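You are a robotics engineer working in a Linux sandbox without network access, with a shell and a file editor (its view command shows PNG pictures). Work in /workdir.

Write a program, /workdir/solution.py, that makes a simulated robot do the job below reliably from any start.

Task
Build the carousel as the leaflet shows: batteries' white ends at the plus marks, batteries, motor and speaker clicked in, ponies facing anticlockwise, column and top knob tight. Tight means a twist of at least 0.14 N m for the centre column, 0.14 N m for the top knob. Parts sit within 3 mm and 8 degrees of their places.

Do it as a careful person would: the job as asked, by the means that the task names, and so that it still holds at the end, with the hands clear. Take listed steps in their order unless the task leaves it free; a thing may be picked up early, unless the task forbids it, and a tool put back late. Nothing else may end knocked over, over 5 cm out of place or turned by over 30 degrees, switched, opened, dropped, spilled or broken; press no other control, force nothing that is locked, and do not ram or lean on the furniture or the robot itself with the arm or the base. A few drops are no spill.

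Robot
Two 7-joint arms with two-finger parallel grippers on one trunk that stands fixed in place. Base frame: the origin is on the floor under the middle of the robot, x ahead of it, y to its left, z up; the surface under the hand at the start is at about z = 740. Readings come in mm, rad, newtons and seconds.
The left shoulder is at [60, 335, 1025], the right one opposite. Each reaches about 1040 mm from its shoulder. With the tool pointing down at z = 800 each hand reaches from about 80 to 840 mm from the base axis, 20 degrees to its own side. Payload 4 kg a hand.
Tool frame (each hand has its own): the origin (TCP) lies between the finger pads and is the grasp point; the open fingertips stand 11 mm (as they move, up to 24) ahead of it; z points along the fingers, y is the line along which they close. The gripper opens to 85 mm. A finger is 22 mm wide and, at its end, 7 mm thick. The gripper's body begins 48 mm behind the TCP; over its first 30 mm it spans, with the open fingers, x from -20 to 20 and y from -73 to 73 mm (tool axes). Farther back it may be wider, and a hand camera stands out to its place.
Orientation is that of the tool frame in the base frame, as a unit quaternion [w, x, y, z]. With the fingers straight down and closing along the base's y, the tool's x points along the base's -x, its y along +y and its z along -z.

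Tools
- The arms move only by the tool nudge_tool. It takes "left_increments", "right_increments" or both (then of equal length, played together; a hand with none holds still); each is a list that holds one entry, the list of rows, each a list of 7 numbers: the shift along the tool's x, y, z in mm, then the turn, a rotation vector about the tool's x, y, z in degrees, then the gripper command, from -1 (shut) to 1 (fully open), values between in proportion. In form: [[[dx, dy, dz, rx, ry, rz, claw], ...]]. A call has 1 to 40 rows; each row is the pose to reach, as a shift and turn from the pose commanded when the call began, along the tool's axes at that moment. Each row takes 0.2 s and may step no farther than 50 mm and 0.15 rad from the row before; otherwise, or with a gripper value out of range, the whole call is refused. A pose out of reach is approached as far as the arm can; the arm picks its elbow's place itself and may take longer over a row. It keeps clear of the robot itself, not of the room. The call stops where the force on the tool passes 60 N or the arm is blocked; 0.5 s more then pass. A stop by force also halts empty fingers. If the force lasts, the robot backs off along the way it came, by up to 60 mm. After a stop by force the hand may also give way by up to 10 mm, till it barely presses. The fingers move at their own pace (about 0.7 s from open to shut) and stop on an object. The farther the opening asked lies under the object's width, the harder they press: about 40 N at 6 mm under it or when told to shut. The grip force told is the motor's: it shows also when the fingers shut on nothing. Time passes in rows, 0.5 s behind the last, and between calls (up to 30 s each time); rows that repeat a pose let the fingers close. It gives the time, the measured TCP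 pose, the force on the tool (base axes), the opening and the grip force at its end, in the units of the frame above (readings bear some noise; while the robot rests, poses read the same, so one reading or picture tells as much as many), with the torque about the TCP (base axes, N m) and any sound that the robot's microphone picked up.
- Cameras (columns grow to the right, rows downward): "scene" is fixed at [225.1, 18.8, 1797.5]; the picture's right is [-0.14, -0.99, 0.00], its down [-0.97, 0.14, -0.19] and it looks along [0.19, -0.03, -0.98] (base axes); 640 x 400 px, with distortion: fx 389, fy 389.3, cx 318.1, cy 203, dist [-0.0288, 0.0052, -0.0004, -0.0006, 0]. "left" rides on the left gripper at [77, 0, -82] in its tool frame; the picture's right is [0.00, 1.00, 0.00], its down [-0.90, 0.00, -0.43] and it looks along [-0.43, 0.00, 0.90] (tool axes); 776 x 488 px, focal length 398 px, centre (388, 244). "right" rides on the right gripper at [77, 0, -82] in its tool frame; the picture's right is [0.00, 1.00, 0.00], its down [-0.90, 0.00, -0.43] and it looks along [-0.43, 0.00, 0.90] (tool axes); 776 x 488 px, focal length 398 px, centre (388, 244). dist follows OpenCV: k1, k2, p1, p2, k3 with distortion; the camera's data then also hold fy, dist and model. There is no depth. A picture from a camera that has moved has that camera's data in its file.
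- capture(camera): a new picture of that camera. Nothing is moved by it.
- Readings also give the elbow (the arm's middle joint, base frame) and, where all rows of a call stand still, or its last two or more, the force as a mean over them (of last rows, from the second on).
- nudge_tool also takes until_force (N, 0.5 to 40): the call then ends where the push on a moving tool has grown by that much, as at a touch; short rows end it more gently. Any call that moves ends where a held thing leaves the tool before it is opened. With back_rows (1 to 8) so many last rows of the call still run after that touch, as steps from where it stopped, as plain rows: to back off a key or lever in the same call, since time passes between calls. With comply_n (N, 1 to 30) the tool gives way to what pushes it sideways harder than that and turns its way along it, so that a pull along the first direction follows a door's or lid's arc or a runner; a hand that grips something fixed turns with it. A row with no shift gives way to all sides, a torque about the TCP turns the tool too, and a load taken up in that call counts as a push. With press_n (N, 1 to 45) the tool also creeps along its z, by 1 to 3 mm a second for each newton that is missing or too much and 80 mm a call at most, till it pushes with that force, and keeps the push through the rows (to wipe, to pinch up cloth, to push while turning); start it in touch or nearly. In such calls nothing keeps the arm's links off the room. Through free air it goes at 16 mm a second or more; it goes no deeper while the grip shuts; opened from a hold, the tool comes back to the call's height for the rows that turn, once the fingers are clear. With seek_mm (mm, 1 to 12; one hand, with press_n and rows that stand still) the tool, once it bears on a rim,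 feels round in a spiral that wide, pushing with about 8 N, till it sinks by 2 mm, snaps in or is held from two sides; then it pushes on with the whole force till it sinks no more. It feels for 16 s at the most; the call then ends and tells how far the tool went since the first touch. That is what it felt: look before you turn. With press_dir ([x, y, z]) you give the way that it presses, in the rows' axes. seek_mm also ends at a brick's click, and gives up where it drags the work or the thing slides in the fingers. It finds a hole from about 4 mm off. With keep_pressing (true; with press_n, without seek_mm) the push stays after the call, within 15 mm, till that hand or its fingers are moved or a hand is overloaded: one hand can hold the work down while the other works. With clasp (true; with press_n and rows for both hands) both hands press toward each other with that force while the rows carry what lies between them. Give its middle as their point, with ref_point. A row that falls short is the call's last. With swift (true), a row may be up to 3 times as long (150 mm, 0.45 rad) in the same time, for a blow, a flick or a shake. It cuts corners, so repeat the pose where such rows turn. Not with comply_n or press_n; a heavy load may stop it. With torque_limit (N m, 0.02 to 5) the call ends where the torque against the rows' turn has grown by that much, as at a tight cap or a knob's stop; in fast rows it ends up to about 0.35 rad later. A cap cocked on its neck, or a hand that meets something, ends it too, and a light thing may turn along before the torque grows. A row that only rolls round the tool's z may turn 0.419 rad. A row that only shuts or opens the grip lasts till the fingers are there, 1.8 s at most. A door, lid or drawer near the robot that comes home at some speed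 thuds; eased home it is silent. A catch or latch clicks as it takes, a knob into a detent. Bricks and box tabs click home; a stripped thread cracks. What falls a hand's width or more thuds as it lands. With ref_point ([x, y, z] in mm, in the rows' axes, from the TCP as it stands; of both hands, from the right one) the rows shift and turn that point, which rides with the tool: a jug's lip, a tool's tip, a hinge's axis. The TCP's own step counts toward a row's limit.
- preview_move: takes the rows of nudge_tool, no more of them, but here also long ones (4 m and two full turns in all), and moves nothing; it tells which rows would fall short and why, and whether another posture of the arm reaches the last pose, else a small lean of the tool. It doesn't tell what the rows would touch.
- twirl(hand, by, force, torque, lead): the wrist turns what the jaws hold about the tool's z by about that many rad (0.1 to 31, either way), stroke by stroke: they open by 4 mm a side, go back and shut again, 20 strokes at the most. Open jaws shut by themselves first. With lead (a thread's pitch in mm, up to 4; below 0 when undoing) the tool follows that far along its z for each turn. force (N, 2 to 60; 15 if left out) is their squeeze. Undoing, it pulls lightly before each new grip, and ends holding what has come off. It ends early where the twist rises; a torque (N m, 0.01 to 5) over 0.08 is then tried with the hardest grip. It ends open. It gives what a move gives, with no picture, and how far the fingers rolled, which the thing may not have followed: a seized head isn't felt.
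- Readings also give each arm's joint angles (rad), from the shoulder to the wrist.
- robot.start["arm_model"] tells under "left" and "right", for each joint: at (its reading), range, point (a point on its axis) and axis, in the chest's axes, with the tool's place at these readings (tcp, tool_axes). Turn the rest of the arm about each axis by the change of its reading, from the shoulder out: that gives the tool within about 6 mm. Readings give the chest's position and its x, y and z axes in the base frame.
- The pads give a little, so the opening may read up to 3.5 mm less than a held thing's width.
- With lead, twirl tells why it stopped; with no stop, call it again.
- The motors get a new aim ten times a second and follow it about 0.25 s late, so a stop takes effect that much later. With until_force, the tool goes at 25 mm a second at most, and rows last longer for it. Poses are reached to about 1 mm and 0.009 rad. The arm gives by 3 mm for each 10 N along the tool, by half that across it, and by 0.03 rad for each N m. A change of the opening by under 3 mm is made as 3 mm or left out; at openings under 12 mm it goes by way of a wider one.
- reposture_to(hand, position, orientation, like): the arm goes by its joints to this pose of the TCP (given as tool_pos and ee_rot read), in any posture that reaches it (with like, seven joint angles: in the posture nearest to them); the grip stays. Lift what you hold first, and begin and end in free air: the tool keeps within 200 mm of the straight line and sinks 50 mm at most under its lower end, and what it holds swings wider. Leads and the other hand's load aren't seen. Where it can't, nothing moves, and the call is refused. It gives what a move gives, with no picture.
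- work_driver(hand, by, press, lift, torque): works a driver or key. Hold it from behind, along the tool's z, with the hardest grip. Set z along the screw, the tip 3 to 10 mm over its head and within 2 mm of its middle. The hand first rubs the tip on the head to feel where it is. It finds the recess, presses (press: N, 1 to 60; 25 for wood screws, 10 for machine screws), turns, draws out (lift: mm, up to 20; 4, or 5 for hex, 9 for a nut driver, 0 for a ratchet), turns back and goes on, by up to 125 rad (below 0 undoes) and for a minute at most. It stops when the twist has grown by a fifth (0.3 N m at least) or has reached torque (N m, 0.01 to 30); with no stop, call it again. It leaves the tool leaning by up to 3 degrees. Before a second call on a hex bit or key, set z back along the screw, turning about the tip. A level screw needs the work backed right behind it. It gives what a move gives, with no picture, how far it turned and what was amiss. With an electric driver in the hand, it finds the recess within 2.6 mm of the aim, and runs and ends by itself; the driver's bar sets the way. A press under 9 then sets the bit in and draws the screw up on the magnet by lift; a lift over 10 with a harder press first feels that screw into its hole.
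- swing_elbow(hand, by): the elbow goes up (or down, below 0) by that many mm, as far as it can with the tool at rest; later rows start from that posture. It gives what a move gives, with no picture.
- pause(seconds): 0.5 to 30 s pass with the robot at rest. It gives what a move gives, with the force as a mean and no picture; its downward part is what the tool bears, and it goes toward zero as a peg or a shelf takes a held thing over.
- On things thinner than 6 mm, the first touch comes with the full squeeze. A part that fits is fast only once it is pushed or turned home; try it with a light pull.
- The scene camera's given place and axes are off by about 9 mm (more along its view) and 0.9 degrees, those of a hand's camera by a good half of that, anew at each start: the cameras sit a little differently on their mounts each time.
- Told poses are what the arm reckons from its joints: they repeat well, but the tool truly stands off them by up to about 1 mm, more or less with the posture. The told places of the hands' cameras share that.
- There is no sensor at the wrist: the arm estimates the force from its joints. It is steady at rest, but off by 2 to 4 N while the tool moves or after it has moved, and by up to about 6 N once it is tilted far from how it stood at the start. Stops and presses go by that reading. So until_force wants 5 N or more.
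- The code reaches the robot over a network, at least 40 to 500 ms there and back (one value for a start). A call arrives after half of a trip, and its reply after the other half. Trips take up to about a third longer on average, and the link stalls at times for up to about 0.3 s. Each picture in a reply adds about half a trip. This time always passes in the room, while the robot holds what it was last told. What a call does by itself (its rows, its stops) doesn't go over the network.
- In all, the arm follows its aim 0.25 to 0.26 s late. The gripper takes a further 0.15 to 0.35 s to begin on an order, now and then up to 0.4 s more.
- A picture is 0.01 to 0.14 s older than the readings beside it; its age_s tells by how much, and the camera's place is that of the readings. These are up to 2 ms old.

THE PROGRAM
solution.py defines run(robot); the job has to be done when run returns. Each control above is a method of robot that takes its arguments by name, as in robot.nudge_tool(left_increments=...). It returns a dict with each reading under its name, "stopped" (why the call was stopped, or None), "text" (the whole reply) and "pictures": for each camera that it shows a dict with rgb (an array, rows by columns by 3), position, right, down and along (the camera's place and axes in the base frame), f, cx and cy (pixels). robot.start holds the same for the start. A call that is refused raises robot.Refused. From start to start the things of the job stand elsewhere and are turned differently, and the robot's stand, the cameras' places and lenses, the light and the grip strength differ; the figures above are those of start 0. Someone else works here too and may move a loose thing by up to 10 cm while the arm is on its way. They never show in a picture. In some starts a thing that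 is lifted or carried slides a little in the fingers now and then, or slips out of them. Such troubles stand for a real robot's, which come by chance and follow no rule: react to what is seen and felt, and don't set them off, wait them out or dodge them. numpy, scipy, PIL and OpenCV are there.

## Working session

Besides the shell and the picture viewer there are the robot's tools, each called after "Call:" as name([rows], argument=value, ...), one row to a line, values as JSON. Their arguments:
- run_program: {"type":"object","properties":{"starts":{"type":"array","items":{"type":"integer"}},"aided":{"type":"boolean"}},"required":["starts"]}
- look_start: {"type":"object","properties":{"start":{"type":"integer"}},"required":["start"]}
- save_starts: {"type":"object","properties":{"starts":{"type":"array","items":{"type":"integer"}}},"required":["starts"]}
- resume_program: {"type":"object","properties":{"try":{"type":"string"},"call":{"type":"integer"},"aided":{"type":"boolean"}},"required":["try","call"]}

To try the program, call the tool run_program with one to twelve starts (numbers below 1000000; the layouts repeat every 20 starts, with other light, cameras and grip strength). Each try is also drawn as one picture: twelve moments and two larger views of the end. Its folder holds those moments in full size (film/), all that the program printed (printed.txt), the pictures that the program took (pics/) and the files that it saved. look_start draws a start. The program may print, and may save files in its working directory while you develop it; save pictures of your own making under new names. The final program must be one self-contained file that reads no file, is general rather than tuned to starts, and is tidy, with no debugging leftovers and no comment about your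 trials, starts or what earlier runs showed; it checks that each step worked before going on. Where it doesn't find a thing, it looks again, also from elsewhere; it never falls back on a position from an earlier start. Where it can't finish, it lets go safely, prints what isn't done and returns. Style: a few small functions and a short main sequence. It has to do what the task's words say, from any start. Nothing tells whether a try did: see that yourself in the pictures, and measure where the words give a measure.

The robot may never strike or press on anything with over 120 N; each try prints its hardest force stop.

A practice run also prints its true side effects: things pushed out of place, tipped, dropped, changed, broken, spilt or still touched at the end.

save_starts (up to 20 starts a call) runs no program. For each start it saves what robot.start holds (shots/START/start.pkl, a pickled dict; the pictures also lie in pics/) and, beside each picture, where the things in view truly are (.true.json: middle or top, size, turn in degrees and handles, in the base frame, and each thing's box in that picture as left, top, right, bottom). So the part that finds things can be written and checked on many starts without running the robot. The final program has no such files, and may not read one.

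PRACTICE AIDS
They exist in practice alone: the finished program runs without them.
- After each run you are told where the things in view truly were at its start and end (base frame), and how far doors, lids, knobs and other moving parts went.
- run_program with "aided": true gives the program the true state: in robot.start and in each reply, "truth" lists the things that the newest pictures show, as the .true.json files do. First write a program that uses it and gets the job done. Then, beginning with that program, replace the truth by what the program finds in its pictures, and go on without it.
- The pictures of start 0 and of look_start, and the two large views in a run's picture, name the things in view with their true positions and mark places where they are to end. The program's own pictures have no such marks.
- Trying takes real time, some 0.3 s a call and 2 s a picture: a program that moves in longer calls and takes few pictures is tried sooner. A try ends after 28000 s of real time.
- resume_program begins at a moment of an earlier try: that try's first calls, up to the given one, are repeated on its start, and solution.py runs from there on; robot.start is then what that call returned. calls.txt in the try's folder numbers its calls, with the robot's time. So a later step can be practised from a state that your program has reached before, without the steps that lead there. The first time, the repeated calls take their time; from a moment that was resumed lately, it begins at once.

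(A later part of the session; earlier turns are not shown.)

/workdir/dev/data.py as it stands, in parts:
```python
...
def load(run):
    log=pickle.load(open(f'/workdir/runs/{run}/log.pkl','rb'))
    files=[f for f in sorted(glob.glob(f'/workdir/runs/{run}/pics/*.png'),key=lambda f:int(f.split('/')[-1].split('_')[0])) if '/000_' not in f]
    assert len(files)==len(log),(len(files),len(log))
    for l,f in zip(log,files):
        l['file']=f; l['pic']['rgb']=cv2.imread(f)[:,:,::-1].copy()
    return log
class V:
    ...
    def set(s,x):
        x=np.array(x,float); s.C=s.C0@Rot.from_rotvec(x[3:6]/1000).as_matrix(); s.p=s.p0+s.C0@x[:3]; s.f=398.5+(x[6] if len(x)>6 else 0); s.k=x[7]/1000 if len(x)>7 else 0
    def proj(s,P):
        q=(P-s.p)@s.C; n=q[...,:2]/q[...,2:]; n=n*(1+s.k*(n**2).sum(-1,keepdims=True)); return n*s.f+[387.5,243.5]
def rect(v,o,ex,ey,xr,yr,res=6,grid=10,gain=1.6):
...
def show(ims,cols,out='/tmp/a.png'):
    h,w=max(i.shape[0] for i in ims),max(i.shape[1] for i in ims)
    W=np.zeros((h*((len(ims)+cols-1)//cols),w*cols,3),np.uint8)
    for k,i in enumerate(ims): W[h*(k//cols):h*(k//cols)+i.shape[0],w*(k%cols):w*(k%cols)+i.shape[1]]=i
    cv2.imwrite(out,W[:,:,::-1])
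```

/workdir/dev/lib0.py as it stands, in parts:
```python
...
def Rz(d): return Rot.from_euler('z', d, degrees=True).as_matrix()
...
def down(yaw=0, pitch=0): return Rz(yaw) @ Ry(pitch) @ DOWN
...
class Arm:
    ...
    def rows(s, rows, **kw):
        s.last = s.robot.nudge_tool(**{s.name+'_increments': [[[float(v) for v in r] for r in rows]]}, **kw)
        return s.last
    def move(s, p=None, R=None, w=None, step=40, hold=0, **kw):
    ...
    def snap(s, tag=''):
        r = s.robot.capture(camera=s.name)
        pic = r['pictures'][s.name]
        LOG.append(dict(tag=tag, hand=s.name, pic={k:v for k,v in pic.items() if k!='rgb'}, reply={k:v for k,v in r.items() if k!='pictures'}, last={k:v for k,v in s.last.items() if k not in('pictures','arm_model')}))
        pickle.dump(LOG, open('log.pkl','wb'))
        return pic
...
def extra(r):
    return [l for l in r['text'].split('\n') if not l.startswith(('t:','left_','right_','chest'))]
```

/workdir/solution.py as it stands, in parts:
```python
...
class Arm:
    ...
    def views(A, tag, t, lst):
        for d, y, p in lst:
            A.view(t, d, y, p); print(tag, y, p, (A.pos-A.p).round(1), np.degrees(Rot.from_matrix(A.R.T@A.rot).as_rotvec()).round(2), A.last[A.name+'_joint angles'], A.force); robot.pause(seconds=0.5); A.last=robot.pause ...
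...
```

View /tmp/a.png

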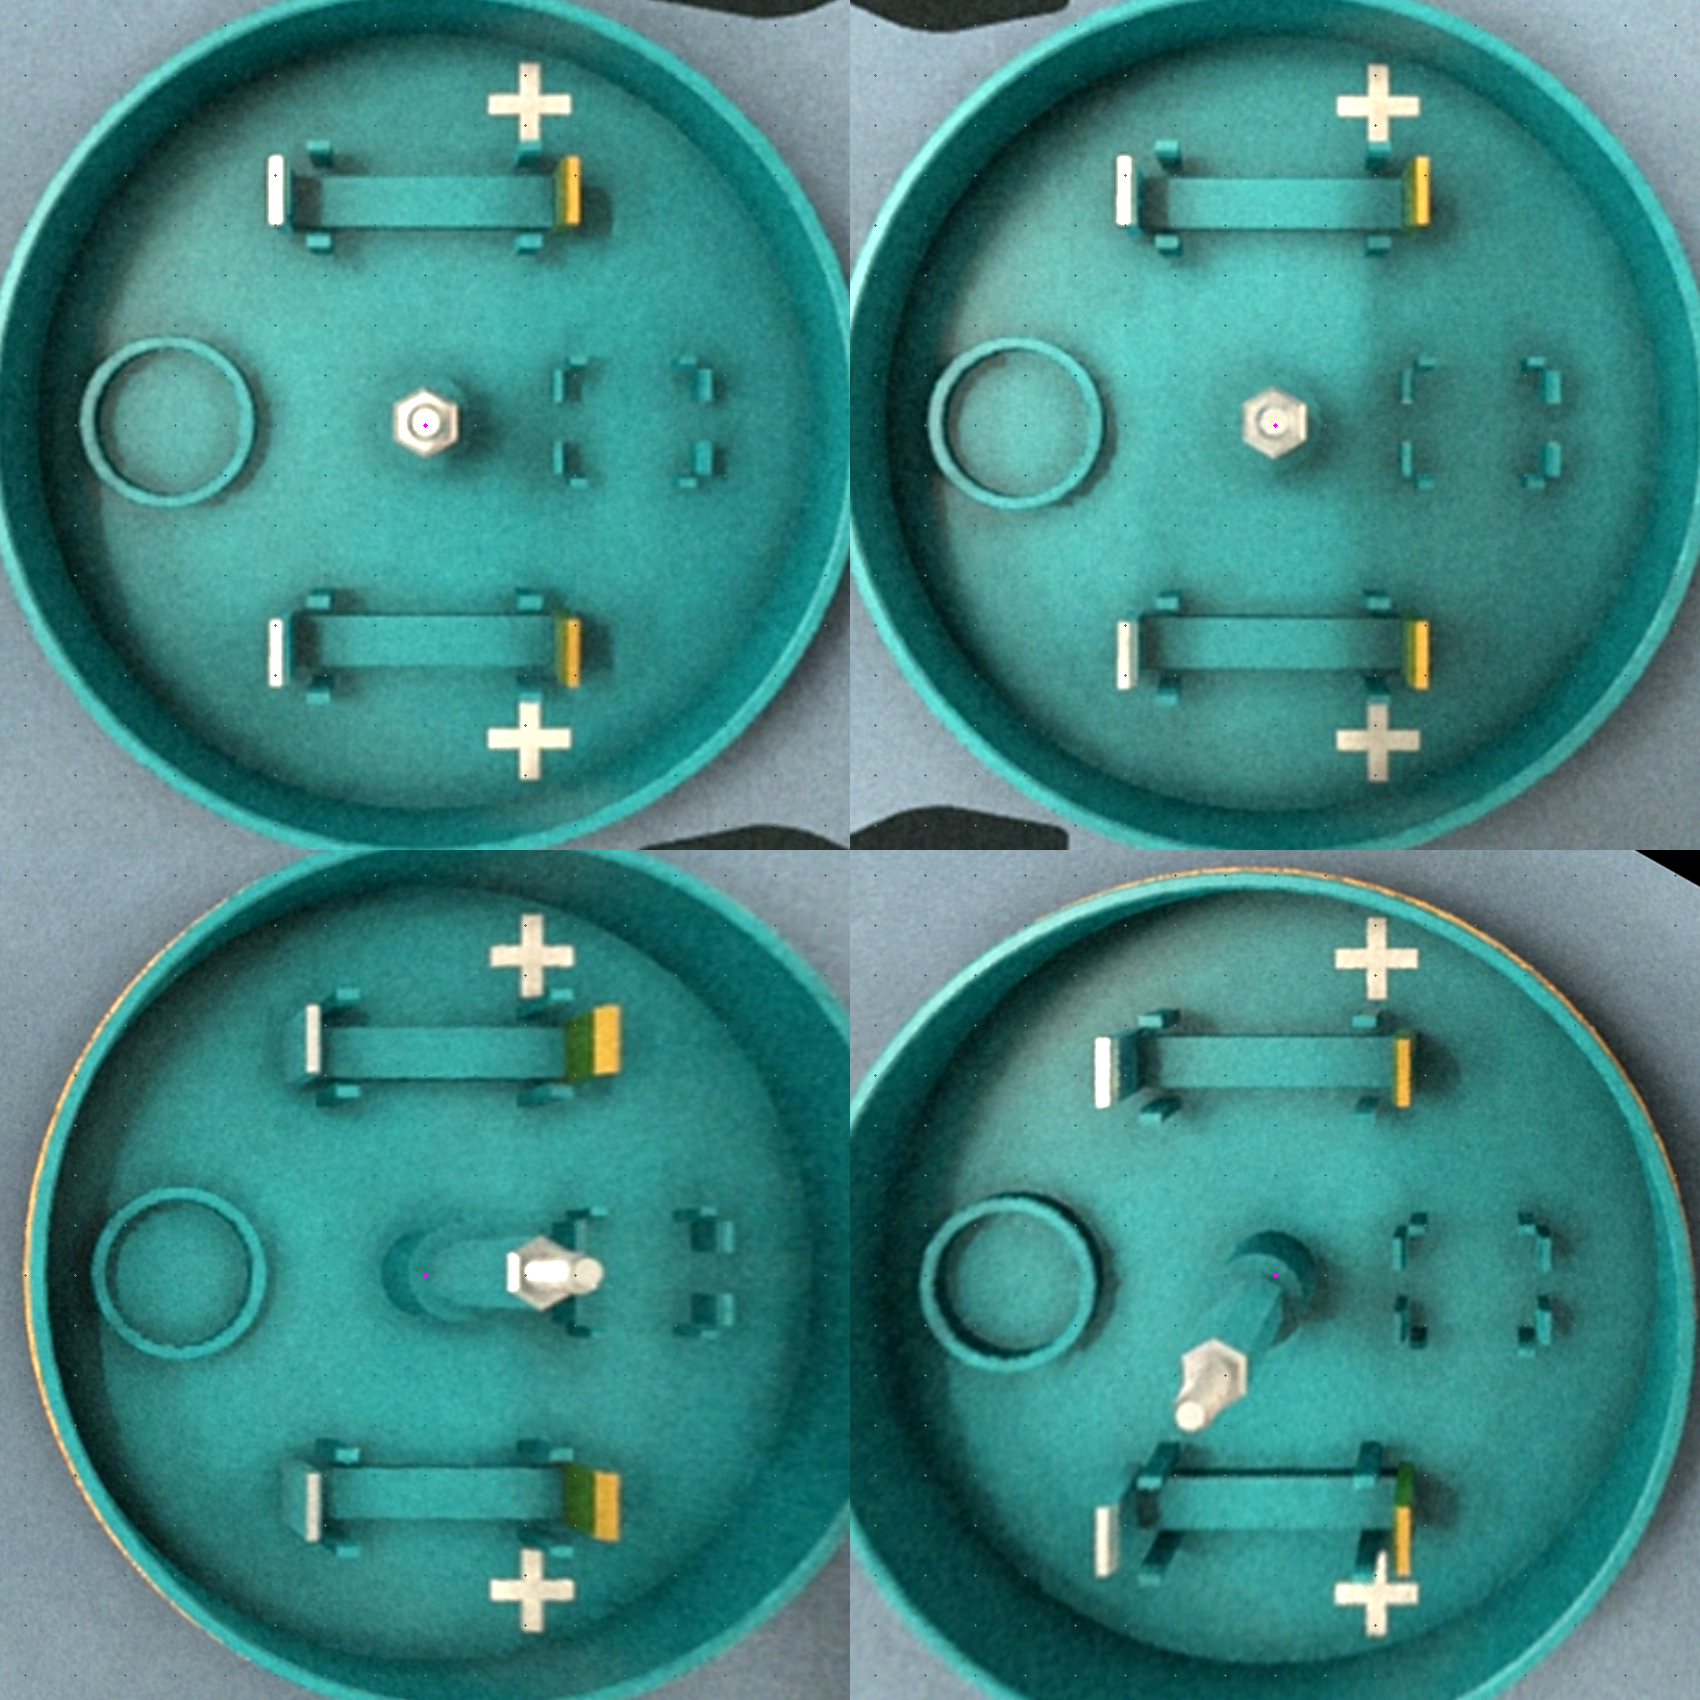

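```bash
cd /workdir/dev; cat > geo.py <<'EOF'
from data import *
from scipy.optimize import least_squares
# edge rows: x y z tx ty tz r  pol(3)  facing(3)
def pack(P,T,r=0,w=None,F=None):
    n=len(P); W=np.tile(np.array(w if w is not None else [0,0,0],float),(n,1))
    return np.c_[P,T,np.full(n,r),W,np.zeros((n,3)) if F is None else F]
def ring(r,z,w=None,c=(0,0),n=40,face=0):
    a=np.arange(n)*2*np.pi/n+0.01; U=np.c_[np.cos(a),np.sin(a),0*a]
    return pack(U*r+[c[0],c[1],z],np.c_[-np.sin(a),np.cos(a),0*a],0,w,U*face)
def line(a,b,w=None,n=5,r=0,m=0.15):
    a,b=np.array(a,float),np.array(b,float); t=np.linspace(m,1-m,n)[:,None] if n>1 else np.array([[.5]])
    return pack(a+(b-a)*t,np.tile((b-a)/np.linalg.norm(b-a),(n,1)),r,w)
def poly(pts,z,w=None,n=4,m=0.2):
    ns=n if hasattr(n,'__len__') else [n]*len(pts)
    return np.vstack([line([*pts[i],z],[*pts[(i+1)%len(pts)],z],w,ns[i],0,m) for i in range(len(pts)) if ns[i]])
def box(x0,x1,y0,y1,z,w=None,n=4,m=0.2): return poly([(x0,y0),(x1,y0),(x1,y1),(x0,y1)],z,w,n,m)
def hexa(af,z,a0,w=None): return poly([(af/3**.5*np.cos(a),af/3**.5*np.sin(a)) for a in np.radians(a0+np.arange(6)*60)],z,w,4,0.25)
def rod(a,b,r,w=None,n=8): return np.vstack([line(a,b,w,n,r,0.05),line(b,a,w,n,r,0.05)])
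def place(E,p,yaw):
    E=E.copy(); R=Rz(yaw); E[:,:3]=E[:,:3]@R.T+p; E[:,3:6]=E[:,3:6]@R.T; E[:,10:13]=E[:,10:13]@R.T; return E
def proj_edges(v,E):
    o=np.cross(E[:,3:6],v.p-E[:,:3]); o/=np.linalg.norm(o,axis=1,keepdims=True)
    P=E[:,:3]+o*E[:,6:7]; uv=v.proj(P); t=v.proj(P+E[:,3:6]*0.1)-uv; t/=np.linalg.norm(t,axis=1,keepdims=True)
    return uv,np.c_[-t[:,1],t[:,0]]
def measure(v,E,rng,thr=2.5):
    if not hasattr(v,'im'): v.im=cv2.GaussianBlur(v.rgb.astype(np.float32),(0,0),0.6)
    uv,n=proj_edges(v,E); s=np.arange(-rng-1,rng+1.01,0.5); t=np.c_[n[:,1],-n[:,0]]
    prof=0
    for k in (-1,0,1):
        q=(uv[:,None]+n[:,None]*s[None,:,None]+k*t[:,None]).astype(np.float32)
        prof=prof+cv2.remap(v.im,q[...,0],q[...,1],cv2.INTER_CUBIC,borderMode=cv2.BORDER_REPLICATE)/3
    g=prof[:,:-2]-prof[:,2:]; s=s[1:-1]; W=E[:,7:10]; nw=np.linalg.norm(W,axis=1)
    g=np.where(nw[:,None]>0,np.einsum('nkc,nc->nk',g,W/np.maximum(nw,1e-9)[:,None]),np.linalg.norm(g,axis=2))
    pk=(g[:,1:-1]>=g[:,:-2])&(g[:,1:-1]>g[:,2:])
    sc=np.where(pk,g[:,1:-1]*np.exp(-0.5*(s[1:-1]/(0.7*rng))**2),-1); k=sc.argmax(1)+1; i=np.arange(len(E))
    a,b,c=g[i,k-1],g[i,k],g[i,k+1]; off=s[k]+0.25*(a-c)/np.minimum(a-2*b+c,-1e-6)
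    ok=(sc.max(1)>0)&(b>thr)&(uv[:,0]>4)&(uv[:,0]<771)&(uv[:,1]>4)&(uv[:,1]<483)
    if not getattr(v,'nomask',0): ok&=~((uv[:,1]>300)&(abs(uv[:,0]-388)>125))
    d=v.p-E[:,:3]; d/=np.linalg.norm(d,axis=1,keepdims=True); F=E[:,10:13]
    ok&=((F*d).sum(1)>0.1*np.linalg.norm(F,axis=1)-1e-9)
    return uv+n*np.clip(off,-rng,rng)[:,None],n,ok
def fit(views,build,G,free,X,freeX=True,rngs=(6,3,2,1.5),perview=0,verbose=True):
    G=dict(G); X={h:np.array(x,float) for h,x in X.items()}; hands=sorted({v.hand for v in views}) if freeX else []
    D=np.zeros((len(views),3))
    def unpack(x):
        for i,k in enumerate(free): G[k]=x[i]
        o=len(free)
        for h in hands: X[h]=x[o:o+len(X[h])]; o+=len(X[h])
        if perview: D[:]=x[o:].reshape(-1,3)
        for v,d in zip(views,D): v.set(X[v.hand]); v.p=v.p+d
        return build(type('G',(),G))
    x=np.r_[[G[k] for k in free],*[X[h] for h in hands],D.ravel() if perview else []]; x0=x.copy()
    for rng in rngs:
        E=unpack(x); M=[measure(v,E,rng) for v in views]
        def res(x):
            E=unpack(x)
            return np.concatenate([((proj_edges(v,E)[0]-q)*n).sum(1)[ok] for v,(q,n,ok) in zip(views,M)]+[D.ravel()*perview,(x-x0)*0.02])
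        for it in range(2):
            r=res(x); J=np.array([(res(x+1e-3*e)-r)/1e-3 for e in np.eye(len(x))]).T; dx=0*x
            for k in range(6):
                w=1/(1+((r+J@dx)/(rng/4))**2); dx=-np.linalg.solve((J.T*w)@J,(J.T*w)@r)
            x=x+dx
    r=res(x)
    if verbose:
        print('n',len(r),'med',np.median(abs(r)).round(3),' '.join(f'{k}={G[k]:.2f}' for k in free))
        for h in hands: print(h,X[h])
    return G,X,D
def overlay(v,E,c,half=80,sc=4,gain=1.5):
    u=np.round(v.proj(np.array(c,float))).astype(int); x0,y0=u[0]-half,u[1]-half
    M=np.array([[sc,0,-x0*sc],[0,sc,-y0*sc]],float); im=cv2.warpAffine(v.rgb,M,(int(2*half*sc),int(2*half*sc)),flags=cv2.INTER_CUBIC)
    im=np.clip(im*float(gain),0,255).astype(np.uint8)
    for q in proj_edges(v,E)[0]: cv2.circle(im,(int(round((q[0]-x0)*sc)),int(round((q[1]-y0)*sc))),1,(255,0,255),-1)
    return im
BR=(1,1,1); DK=(-1,-1,-1); RED=(1,0,0)
def plus(cx,cy,a,b,z):
    pts=[(a,-b),(a,b),(b,b),(b,a),(-b,a),(-b,b),(-a,b),(-a,-b),(-b,-b),(-b,-a),(b,-a),(b,-b)]
    return poly([(cx+x,cy+y) for x,y in pts],z,RED,[1,3,3]*4,0.25)
def base(g):
    E=[]
    for s in (1,-1):
        E+=[plus(g.px,s*g.py,g.pa,g.pb,g.pz),box(g.m0,g.m1,s*g.by-g.bw,s*g.by+g.bw,g.mz,RED,[1,5,1,5]),box(g.g0,g.g1,s*g.by-g.bw,s*g.by+g.bw,g.gz,RED,[1,5,1,5])]
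    E+=[ring(g.ro,g.rz,(-1,1,1),n=80,face=-1),ring(g.ri,g.rz,DK,n=80),ring(g.so,g.sz,BR,(g.sx,0),24),ring(g.si,g.sz,DK,(g.sx,0),24),hexa(g.af,g.hz,g.ha,RED)]
    return place(np.vstack(E),[g.x,g.y,740],g.yaw)
GB=dict(x=552,y=-60,yaw=0,px=21,py=63.5,pa=8,pb=2,pz=743-740,m0=-28,m1=-26,g0=26,g1=28,by=40,bw=6,mz=20,gz=20,ro=80,ri=77.5,rz=30,so=17,si=14.6,sz=8,sx=-50,af=10,hz=46,ha=30)
def table(g):
    E=[ring(g.to,g.tz,(1,-1,-1),n=80,face=-1),ring(g.ti,g.tz,(0,1,1),n=80),ring(g.to,g.tb,(1,-1,-1),n=80,face=1),hexa(g.taf,g.thz,g.tha,DK),ring(g.thr,g.thz,BR,n=24)]
    for k in range(6):
        S=[]
        pts=[(g.kr-g.ka,-g.kb),(g.kr+g.ka,-g.kb),(g.kr+g.ka,g.kb),(g.kr-g.ka,g.kb)]
        for z,f in ((g.kz,-1),(g.tz,1)):
            e=poly(pts,z,(0,-1,-1),4); e[:,10]=f*e[:,4]; e[:,11]=-f*e[:,3]; S.append(e)
        E.append(place(np.vstack(S),0,60*k))
    return place(np.vstack(E),[g.tx,g.ty,740],g.tyaw)
GT=dict(tx=569,ty=299,tyaw=47,to=75,ti=70,tz=4,tb=0,taf=11,thz=16,tha=0,thr=13,kr=56,ka=6.5,kb=8,kz=14)
EOF
python3 -c "
from geo import *
log=load('003_start0')
X={'right':[0.5,1.6,-0.8,-2,1.8,-4],'left':[0.734,4.886,2.686,18.338,3.535,6.267]}
vs=[V(l,X[l['hand']]) for l in log]
B=[v for v in vs if v.l['tag']=='base']
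G,X,D=fit(B,base,GB,list(GB),X)
G2,X2,D=fit(B,base,G,list(GB),X,perview=0.5,rngs=(2,1.5)); print(D)
G2,X2,D=fit(B,base,G,list(GB),{h:np.r_[x,0,0] for h,x in X.items()},rngs=(2,1.5))
T=[v for v in vs if v.l['tag']=='table']
Gt,Xt,D=fit(T,table,GT,list(GT),X)
Gt,Xt,D=fit(T,table,Gt,list(GT),Xt,perview=0.5,rngs=(2,1.5)); print(D)
pickle.dump((G,Gt,X,Xt),open('g1.pkl','wb'))
show([overlay(T[i],table(type('G',(),Gt)),[540,299,750],110,4) for i in (1,9)],2)
"
```

```text
n 5130 med 0.304 x=551.35 y=-59.53 yaw=-0.08 px=20.93 py=62.65 pa=8.11 pb=1.97 pz=4.49 m0=-28.36 m1=-26.11 g0=26.60 g1=28.79 by=42.72 bw=6.19 mz=19.39 gz=19.15 ro=79.42 ri=76.55 rz=25.52 so=16.65 si=14.44 sz=8.94 sx=-49.64 af=10.13 hz=44.54 ha=30.71
left [-0.167  6.158  4.231 22.694  8.207  5.728]
right [ 0.709  1.448  0.452 -2.485  1.    -3.038]
n 5248 med 0.174 x=551.51 y=-59.52 yaw=-0.02 px=20.85 py=62.49 pa=8.08 pb=1.94 pz=4.47 m0=-28.36 m1=-26.11 g0=26.45 g1=28.64 by=42.63 bw=6.17 mz=19.22 gz=19.09 ro=79.18 ri=76.33 rz=25.50 so=16.61 si=14.37 sz=8.83 sx=-49.54 af=10.10 hz=44.56 ha=29.77
left [ 1.479  4.495  4.849 15.942  0.103  3.756]
right [ 0.535  2.343  1.019  1.533  1.971 -4.022]
[[ 0.382  0.006  0.228]
 [-0.102 -0.406 -0.012]
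 [-0.217 -0.069  0.373]
 [ 0.026 -0.048  0.287]
 [ 0.092  0.012 -0.018]
 [-0.018 -0.081 -0.339]
 [ 0.245 -0.013  0.005]
 [-0.017 -0.197 -0.014]
 [ 0.167  0.143  0.042]
 [-0.431 -0.495 -0.815]
 [-0.226 -0.378 -0.771]
 [-0.472  0.005  0.579]
 [ 0.519 -0.068  0.005]
 [-0.266  0.696 -0.014]
 [-0.101  0.37  -0.032]
 [ 0.392  0.493 -0.148]
 [ 0.081  0.279  0.092]]
n 5137 med 0.3 x=551.36 y=-59.53 yaw=-0.11 px=20.97 py=62.80 pa=8.15 pb=1.98 pz=4.49 m0=-28.40 m1=-26.14 g0=26.62 g1=28.82 by=42.77 bw=6.21 mz=19.44 gz=19.18 ro=79.63 ri=76.71 rz=25.71 so=16.69 si=14.47 sz=8.99 sx=-49.73 af=10.16 hz=44.53 ha=30.73
left [-0.144  6.197  5.397 23.078  8.139  6.353 -3.356 -3.867]
right [  0.726   1.342   1.433  -3.071   0.945  -2.615  -1.581 -30.384]
n 2959 med 0.201 tx=568.36 ty=298.49 tyaw=47.13 to=74.89 ti=69.75 tz=4.80 tb=2.11 taf=10.35 thz=16.49 tha=-0.41 thr=12.85 kr=53.80 ka=5.86 kb=7.86 kz=14.57
left [ 1.727  3.87   3.299 12.23  -1.116  8.001]
n 2995 med 0.099 tx=568.40 ty=298.50 tyaw=47.30 to=74.86 ti=69.72 tz=5.04 tb=2.42 taf=10.33 thz=16.77 tha=-0.30 thr=12.84 kr=53.75 ka=5.84 kb=7.84 kz=14.89
left [ 1.366  4.335  3.123 13.927  0.698  5.445]
[[ 0.323  0.025  0.124]
 [-0.    -0.11  -0.057]
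 [-0.153  0.021  0.23 ]
 [-0.045 -0.048  0.146]
 [-0.017  0.    -0.134]
 [ 0.104 -0.087 -0.379]
 [-0.011  0.077 -0.275]
 [ 0.074  0.102  0.001]
 [-0.123  0.046 -0.097]
 [-0.186  0.086  0.421]
 [ 0.066 -0.115  0.032]]
```

View /tmp/a.png

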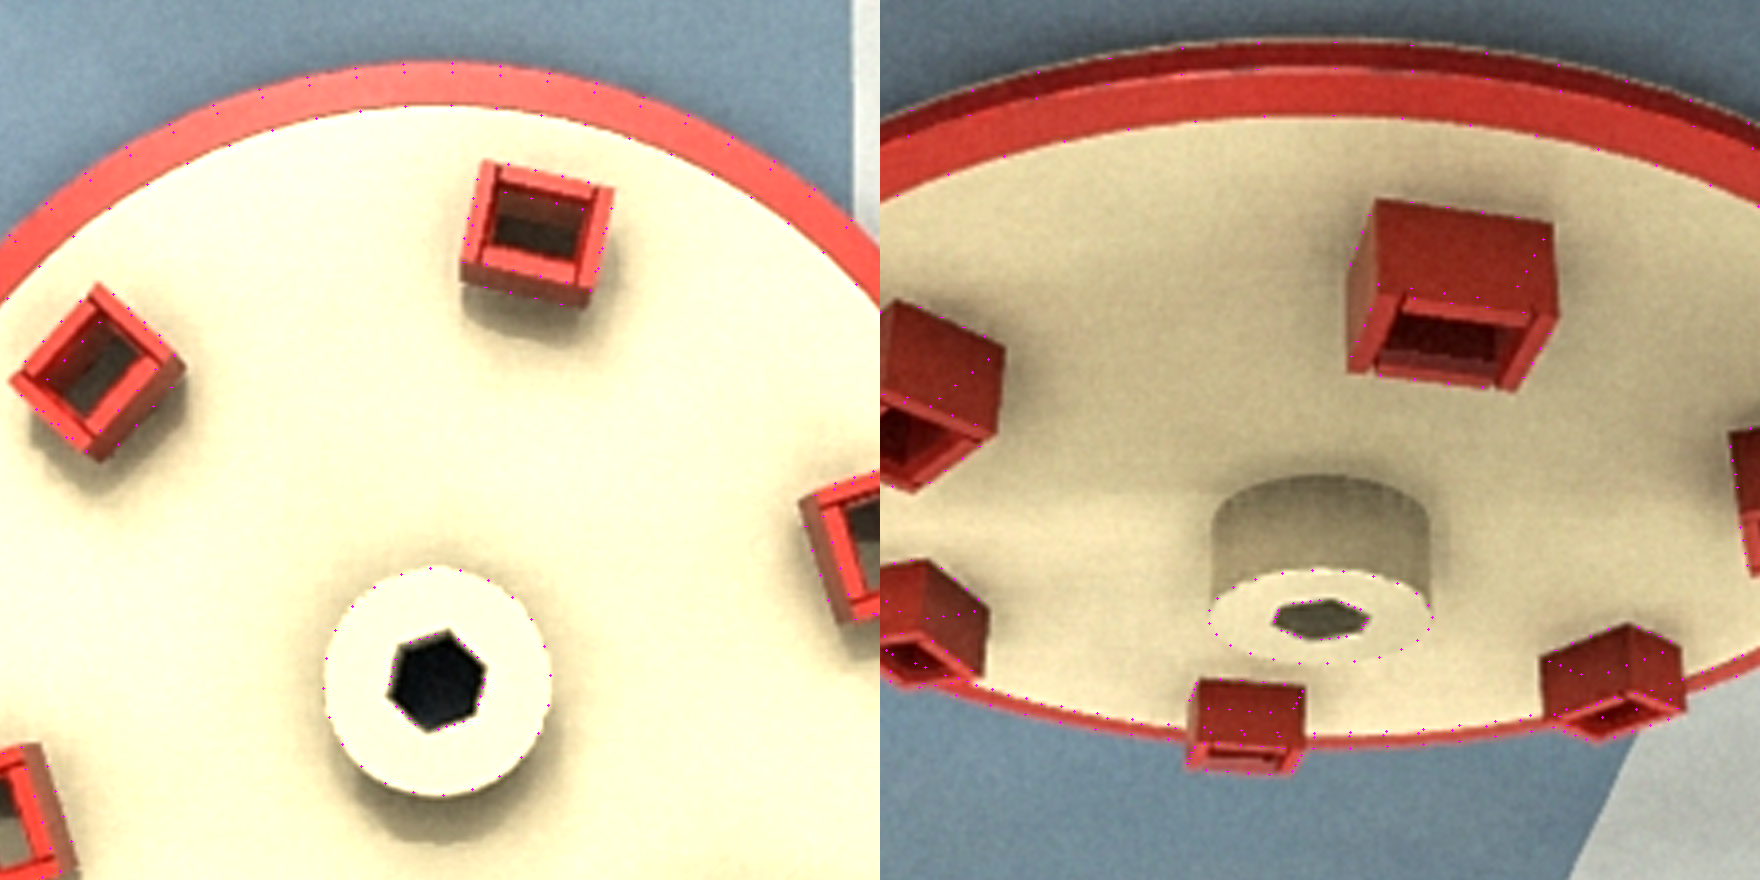

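```bash
cd /workdir/dev; python3 -c "
from geo import *
log=load('003_start0')
X={'right':[0.6,1.8,0.0,-1,1.5,-3.7],'left':[1.4,4.3,2.6,13.9,0.5,5.4]}
vs=[V(l,X[l['hand']]) for l in log]
ims=[rect(vs[75],[392,86,740],[0,1,0],[0,0,1],(-35,35),(-5,100),8,10,1.5), rect(vs[25],[655,-382,740],[0,-1,0],[0,0,1],(-20,20),(-5,135),6,10,1.5), rect(vs[30],[463,-429,740],[1,0,0],[0,0,1],(-20,20),(-10,40),8,10,1.8),rect(vs[71],[367,86,740+45],[0,1,0],[-1,0,0],(-35,35),(-50,50),8,10,1.5)]
a=np.hstack([np.pad(i,((0,840-i.shape[0]),(0,0),(0,0))) for i in ims])
b=np.hstack([rect(vs[19],[635,-257,740],[0,-1,0],[0,0,1],(-80,80),(-40,50),4,10,1.5)]+[np.clip(vs[i].rgb[128:488,218:558]*2.,0,255).astype(np.uint8) for i in (79,81,83)])
show([a,b],1); im=cv2.imread('/tmp/a.png'); cv2.imwrite('/tmp/a.png',im[:1200])
"
```

```text
(no output)
```

View /tmp/a.png

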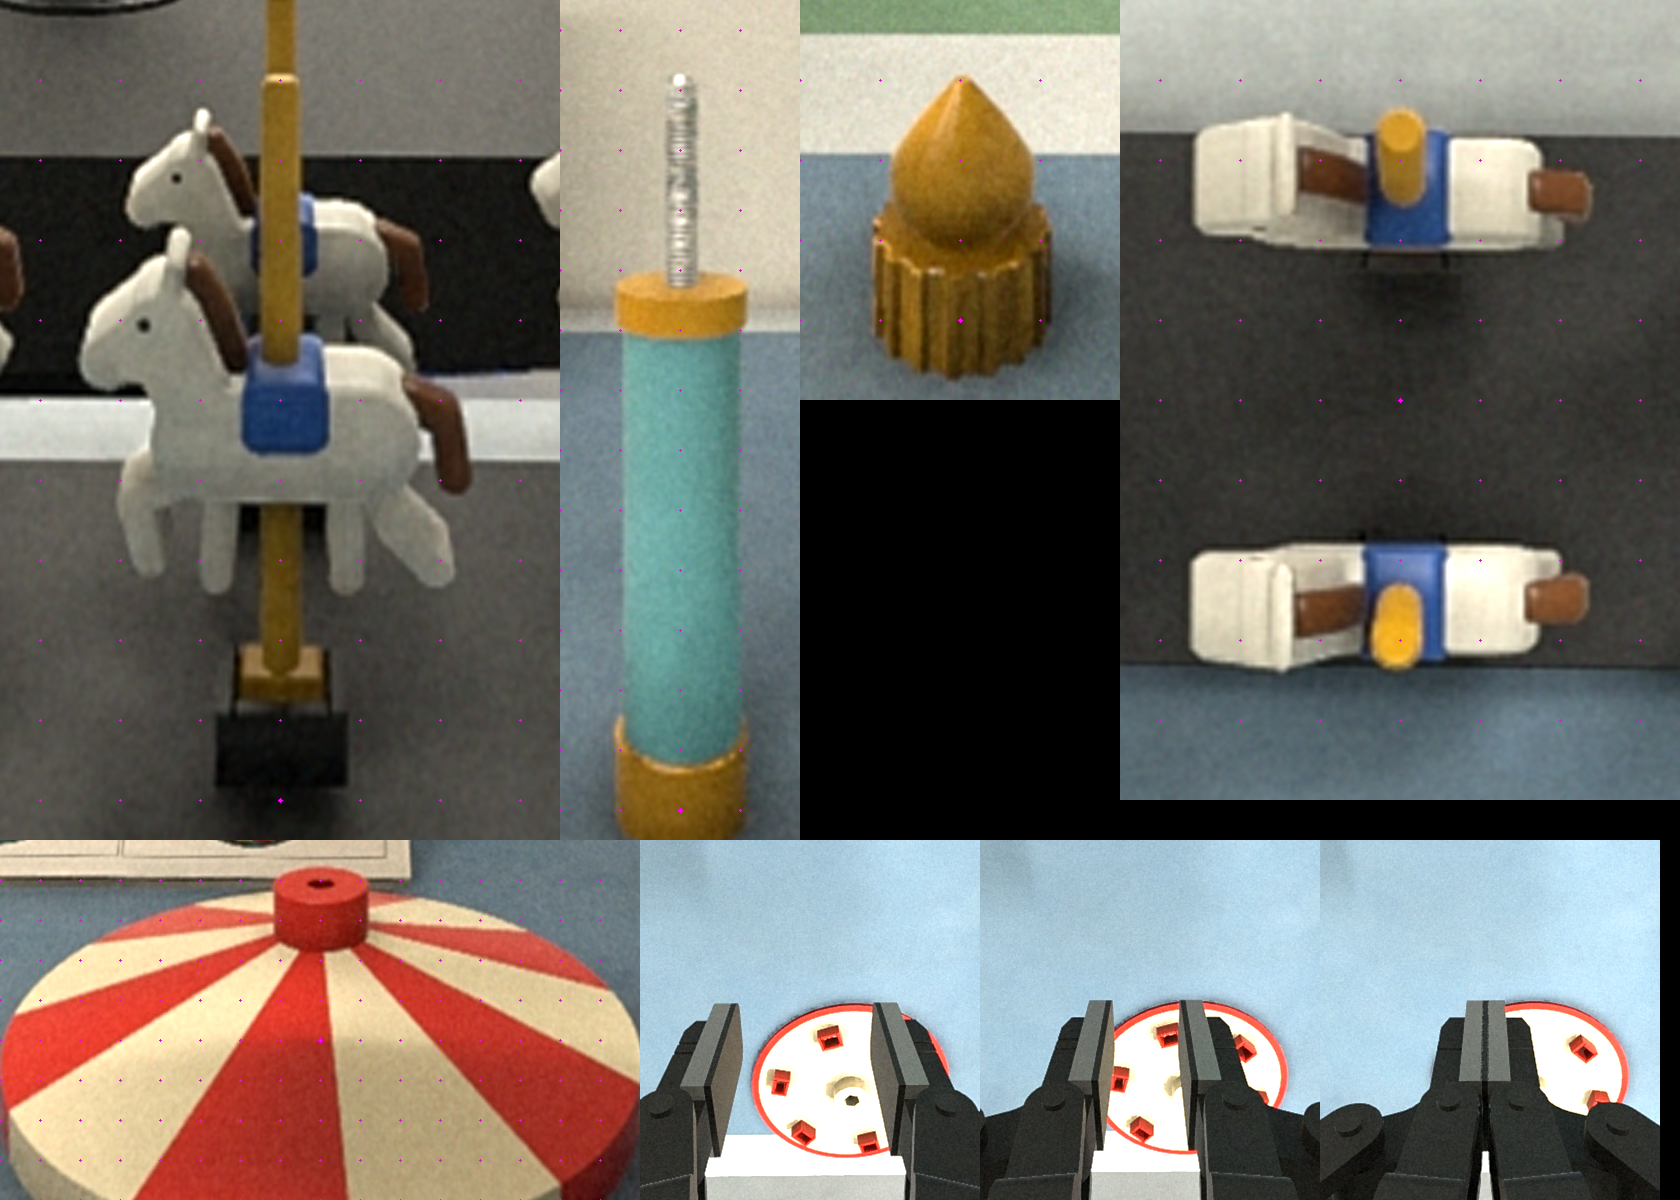

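```bash
cd /workdir/dev; cat > geo2.py <<'EOF'
from geo import *
log=load('003_start0')
X={'right':[0.6,1.8,0.0,-1,1.5,-3.7],'left':[1.4,4.3,2.6,13.9,0.5,5.4]}
vs=[V(l,X[l['hand']]) for l in log]
T=lambda t:[v for v in vs if v.l['tag']==t]
YE=(1,.5,-1)
def at(g,E): return place(np.vstack(E),[g.x,g.y,740],getattr(g,'yaw',0))
ims=[]
def go(name,views,b,G,i=0,half=60,sc=3.5,z=750,**k):
    print(name); G,_,D=fit(views,b,G,list(G),X,freeX=False,perview=2,**k); ims.append(overlay(views[i],b(type('G',(),G)),[G['x'],G['y'],z],half,sc,1.2)); return G
go('gear',T('gear')+T('battery')+T('collar'),lambda g:at(g,[ring(g.r,g.z,BR),ring(g.hr,g.hz,BR,n=24),hexa(g.af,g.hz,0,DK)]),dict(x=448,y=-318,yaw=-99,r=24,z=6,hr=9,hz=15,af=10.5))
go('collar',T('collar')+T('gear'),lambda g:at(g,[ring(g.r,g.z,BR),ring(g.hr,g.z,DK,n=16)]),dict(x=522,y=-263,r=10,z=8,hr=3.3))
go('speaker',T('speaker')+[vs[66],vs[71]],lambda g:at(g,[ring(g.r,g.z,DK,face=-1),ring(g.r,g.zb,DK,face=1),ring(g.r1,g.z1,BR),ring(g.r2,g.z1,DK),ring(g.r3,g.z3,BR,n=20)]),dict(x=608,y=78,r=14,z=11,zb=0,r1=12.3,r2=10.3,r3=5,z1=12,z3=12))
go('battery',T('battery')+T('gear')+T('knob'),lambda g:at(g,[rod((-24,0,g.z),(9,0,g.z),g.r,(-1,0,-1)),rod((11,0,g.z),(23,0,g.z),g.r2,BR,4),line((g.a,3,g.z+6.8),(g.a,-3,g.z+6.8),BR),line((g.b,-3,g.z+6.8),(g.b,3,g.z+6.8),BR),line((g.c,3,g.z+6.8),(g.c,-3,g.z+6.8),(-1,0,-1))]),dict(x=472,y=-379,yaw=181,z=7,r=7,r2=7.1,a=10,b=24,c=-25),1,70,3)
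go('motor',T('motor'),lambda g:at(g,[ring(g.dr,g.z,(0,-1,-1),(g.dx,0),16),box(g.a,g.b,-g.w,g.w,g.z,BR),rod((g.p0,0,7.5),(g.p1,0,7.5),g.pr,BR,3)]),dict(x=396,y=-77,yaw=130,z=15,dr=2.5,dx=-6,a=-8.5,b=10,w=6.5,p0=13,p1=18,pr=3),2)
go('knob',T('knob')+T('battery'),lambda g:at(g,[ring(g.r,g.z,YE,face=-1),ring(g.r,g.zb,YE,face=1),rod((0,0,2),(0,0,11),g.r,YE,4)]),dict(x=463,y=-429,r=11,z=12,zb=0),1)
go('column',T('column')+T('canopy'),lambda g:at(g,[ring(g.r,g.z,YE,face=-1),ring(g.r,g.z1,YE,face=1),ring(g.r,g.zb,YE,face=1),ring(g.r1,g.z2,(-1,0,1),face=1),rod((0,0,15),(0,0,75),g.r1,(-1,1,1),12),rod((0,0,90),(0,0,120),g.r2,None,8)]),dict(x=655,y=-382,r=11,z=87,z1=81,z2=12,zb=0,r1=10,r2=2.5),3,70,3,800)
def can(g):
    E=[ring(g.hr,g.hz,None,n=24),ring(g.ho,g.hz,DK,n=12),ring(g.r,g.z,None,n=60,face=-1),ring(g.r,g.zb,None,n=60,face=1)]
    for k in range(12): E.append(place(line((20,0,g.za),(72,0,g.zc),(0,(-1)**k,(-1)**k),8,0,0.02),0,30*k))
    return at(g,E)
for y in (4,34): go('canopy',T('canopy'),can,dict(x=635,y=-257,yaw=y,hr=12,hz=40,ho=3.2,r=75,z=8,zb=0,za=26,zc=9),1,140,1.5)
def pon(g): return at(g,[ring(g.r,g.z,YE,n=16,face=-1),rod((0,0,60),(0,0,87),g.r,YE,8),line((g.a,-5,g.sz),(g.a,5,g.sz),(-1,-1,0),4),line((g.b,5,g.sz),(g.b,-5,g.sz),(-1,-1,0),4)])
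go('pony',T('pony'),pon,dict(x=392,y=86,yaw=-90,r=2.5,z=89,a=4.5,b=-5.5,sz=55),3,70,3,790)
show(ims,4)
EOF
python3 geo2.py
```

```text
gear
n 648 med 0.131 x=447.39 y=-317.57 yaw=-98.81 r=24.43 z=5.07 hr=9.34 hz=15.16 af=10.39
collar
n 311 med 0.105 x=521.10 y=-262.85 r=10.01 z=7.28 hr=3.36
speaker
n 460 med 0.098 x=608.17 y=77.73 r=13.80 z=13.28 zb=1.82 r1=12.49 r2=10.37 r3=5.13 z1=13.12 z3=12.95
battery
n 439 med 0.143 x=471.79 y=-378.62 yaw=180.70 z=6.59 r=6.64 r2=7.02 a=9.73 b=23.72 c=-24.89
motor
n 378 med 0.124 x=397.87 y=-78.87 yaw=129.95 z=15.47 dr=2.71 dx=-3.75 a=-6.67 b=12.38 w=6.75 p0=12.13 p1=-29.99 pr=2.74
knob
n 251 med 0.366 x=462.89 y=-428.67 r=10.93 z=13.90 zb=1.49
column
n 1113 med 0.17 x=654.83 y=-381.87 r=10.98 z=87.45 z1=81.67 z2=14.10 zb=0.46 r1=9.99 r2=2.78
canopy
n 1489 med 0.249 x=634.54 y=-256.96 yaw=4.13 hr=11.82 hz=39.67 ho=3.36 r=74.96 z=9.98 zb=0.84 za=25.59 zc=10.81
canopy
n 921 med 0.143 x=634.54 y=-256.96 yaw=31.91 hr=11.82 hz=39.64 ho=3.37 r=74.95 z=9.99 zb=0.86 za=28.69 zc=9.50
pony
n 256 med 0.112 x=391.17 y=85.93 yaw=-91.04 r=2.54 z=89.19 a=4.22 b=-5.38 sz=54.08
```

View /tmp/a.png

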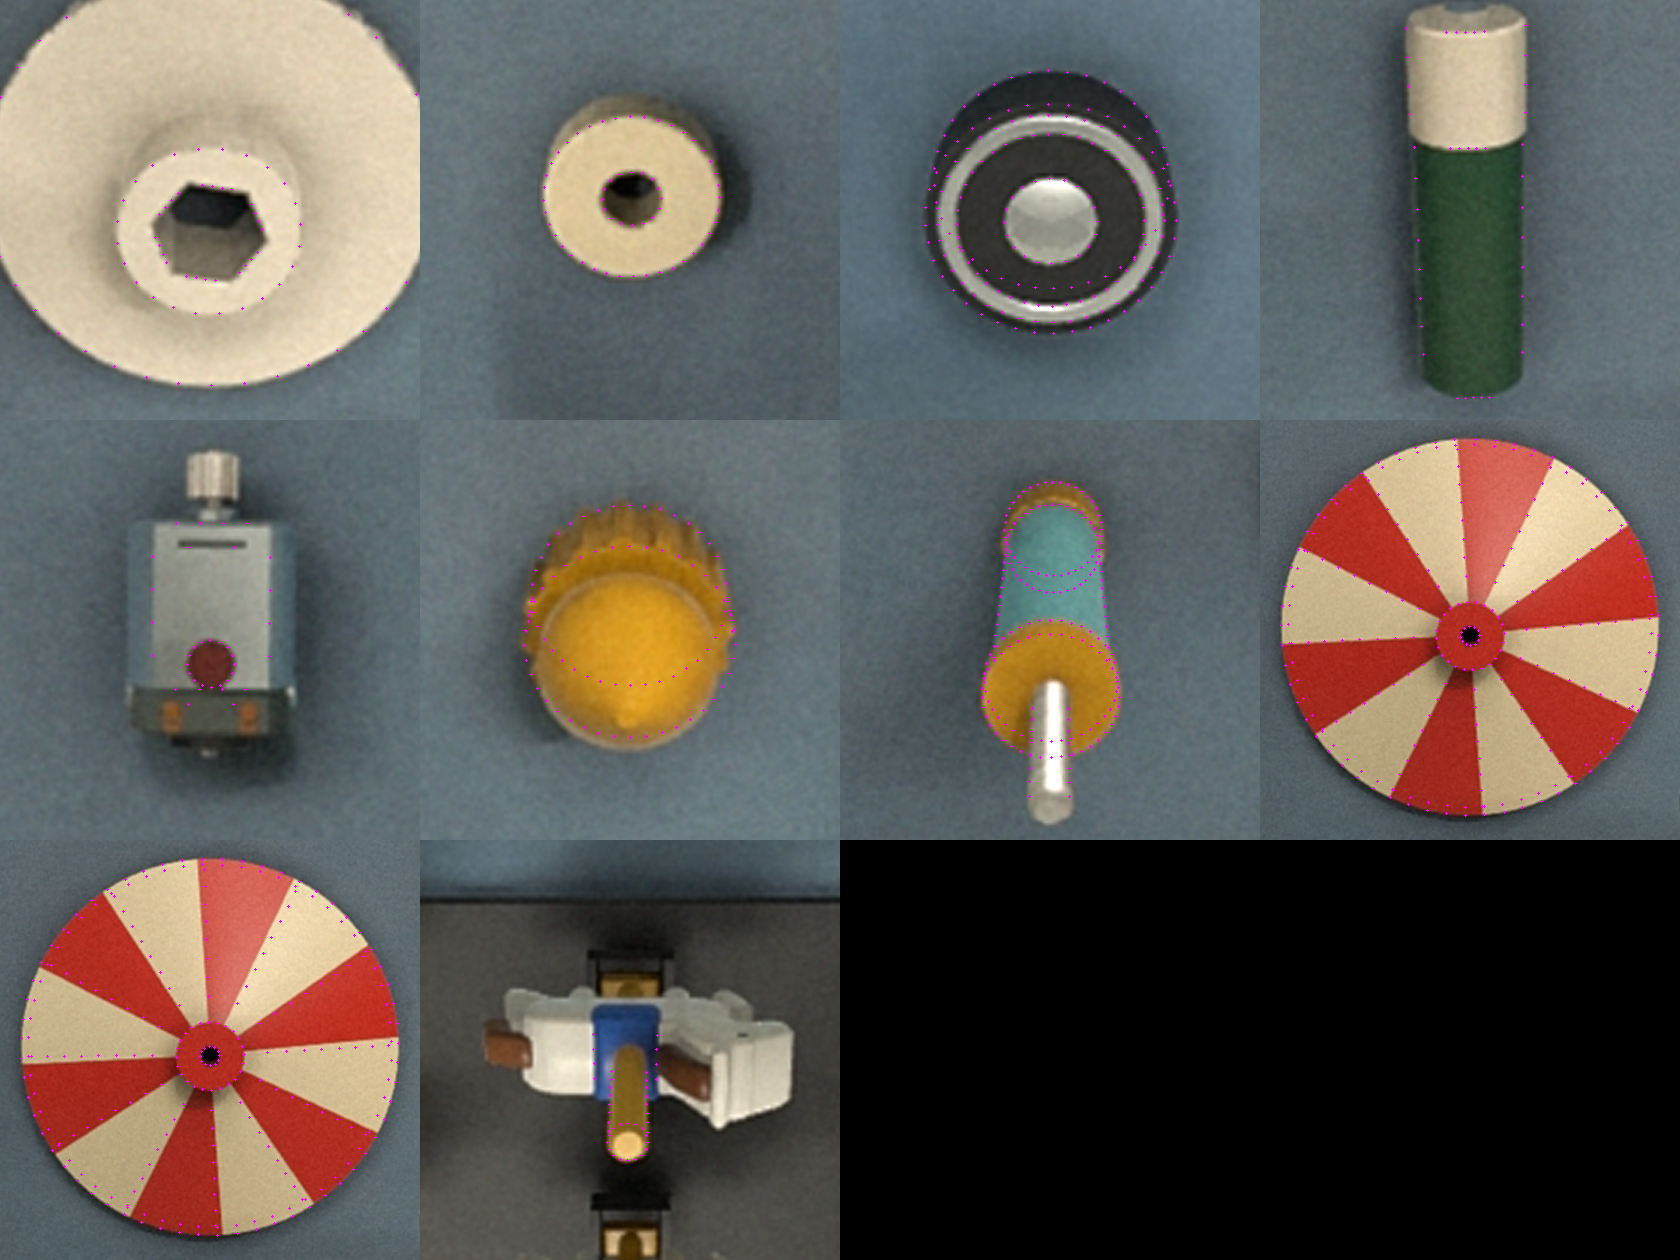

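```bash
cd /workdir; cat >> dev/lib0.py <<'EOF'
def st(A,tag=''):
    r=A.last
    print(tag,'t',r['t'],'p',A.pos,'err',(A.pos-A.p).round(1),np.degrees(Rot.from_matrix(A.R.T@A.rot).as_rotvec()).round(2),'F',A.force,'M',r[A.name+'_moment'],'w',A.width,'g',r[A.name+'_grasp_force'],[e for e in extra(r) if 'allow a turn' not in e])
def fine(A,p,R=None,n=4,v=False):
    A.move(p,R)
    for i in range(n):
        if v: st(A,' fine')
        if np.linalg.norm((A.pos-A.p)[:2])<0.25 and not v: break
        A.move()
    if v: st(A,' fine')
def grip(A,w,n=1):
    A.claw=float(np.clip(w/42.5-1,-1,1)); A.rows([[0,0,0,0,0,0,A.claw]]*n)
def dz(A,d,step=2,**kw):
    n=int(np.ceil(abs(d)/step)); A.rows([[0,0,d*k/n,0,0,0,A.claw] for k in range(1,n+1)],**kw)
TIP=24.5
def pick(A,x,y,ztip,yaw,w,zc=900):
    A.move([x,y,zc],down(yaw),w=w+16); fine(A,[x,y,ztip+TIP+25]); fine(A,[x,y,ztip+TIP]); st(A,'pre'); grip(A,0); st(A,'grip'); A.move([x,y,zc]); st(A,'lift'); A.snap('held')
EOF
cat dev/lib0.py > solution.py; cat >> solution.py <<'EOF'

def run(robot):
    L, R = Arm(robot, 'left'), Arm(robot, 'right')
    L.move([450, 400, 1050], down(30))
    R.move([520,-190,900],down(-90))
    for w in (0,14,28):
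        R.move([530,-190,800],down(-90),w=w)
        fine(R,[530,-190,772],n=5,v=True)
        for k in range(10):
            dz(R,1)
            if k>4: st(R,'touch')
    R.move([530,-190,900])
    def seat(A,x,y,ztip,yaw,w):
        A.move([x,y,900],down(yaw)); fine(A,[x,y,ztip+TIP+18]); st(A,'over'); A.snap('over')
        dz(A,22,2,until_force=6); st(A,'down')
        A.rows([[0,0,0,0,0,0,A.claw]]*6,press_n=20); st(A,'press'); A.snap('in')
        dz(A,-4); st(A,'relax')
        grip(A,w+8); st(A,'open'); A.move([x,y,860]); A.snap('after'); A.move([x,y,900])
        print([(t['name'],t['centre'],t['yaw'],t['tilt']) for t in A.last['truth'] if np.hypot(t['centre'][0]-552,t['centre'][1]+60)<80])
    bx,by=551.4,-59.5
    pick(R,471.8,-378.6,743,0.7,14)
    R.move([500,-250,900],down(-90))
    seat(R,bx,by-43,743+6,-180,14)
    R.move([450,-100,900],down(-90))
    pick(R,397.9,-78.9,745,-50,20)
    seat(R,bx+40,by,745+4,0,20)
    R.move([450, -400, 1050], down(-30))
    pick(L,608.2,77.7,746,0,28)
    seat(L,bx-50,by,746+4,0,28)
    L.move([450, 400, 1050], down(30))
    pick(R,447.4,-317.6,747,-38.8,19)
    R.move([bx,by,900],down(-30)); fine(R,[bx,by,740+58+7+TIP]); st(R,'over'); R.snap('over')
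    dz(R,50,2,until_force=6); st(R,'down'); R.snap('in')
    for a in (5,5,5,5,-10,-10):
        R.rows([[0,0,0,0,0,a*k/3,R.claw] for k in (1,2,3)]); st(R,'twist')
        print([(t['name'],t['centre'],t['yaw'],t['tilt']) for t in R.last['truth'] if t['name'] in ('crown gear','carousel base')])
    grip(R,30); R.move([bx,by,900]); R.snap('after')
EOF
```

```text
(no output)
```

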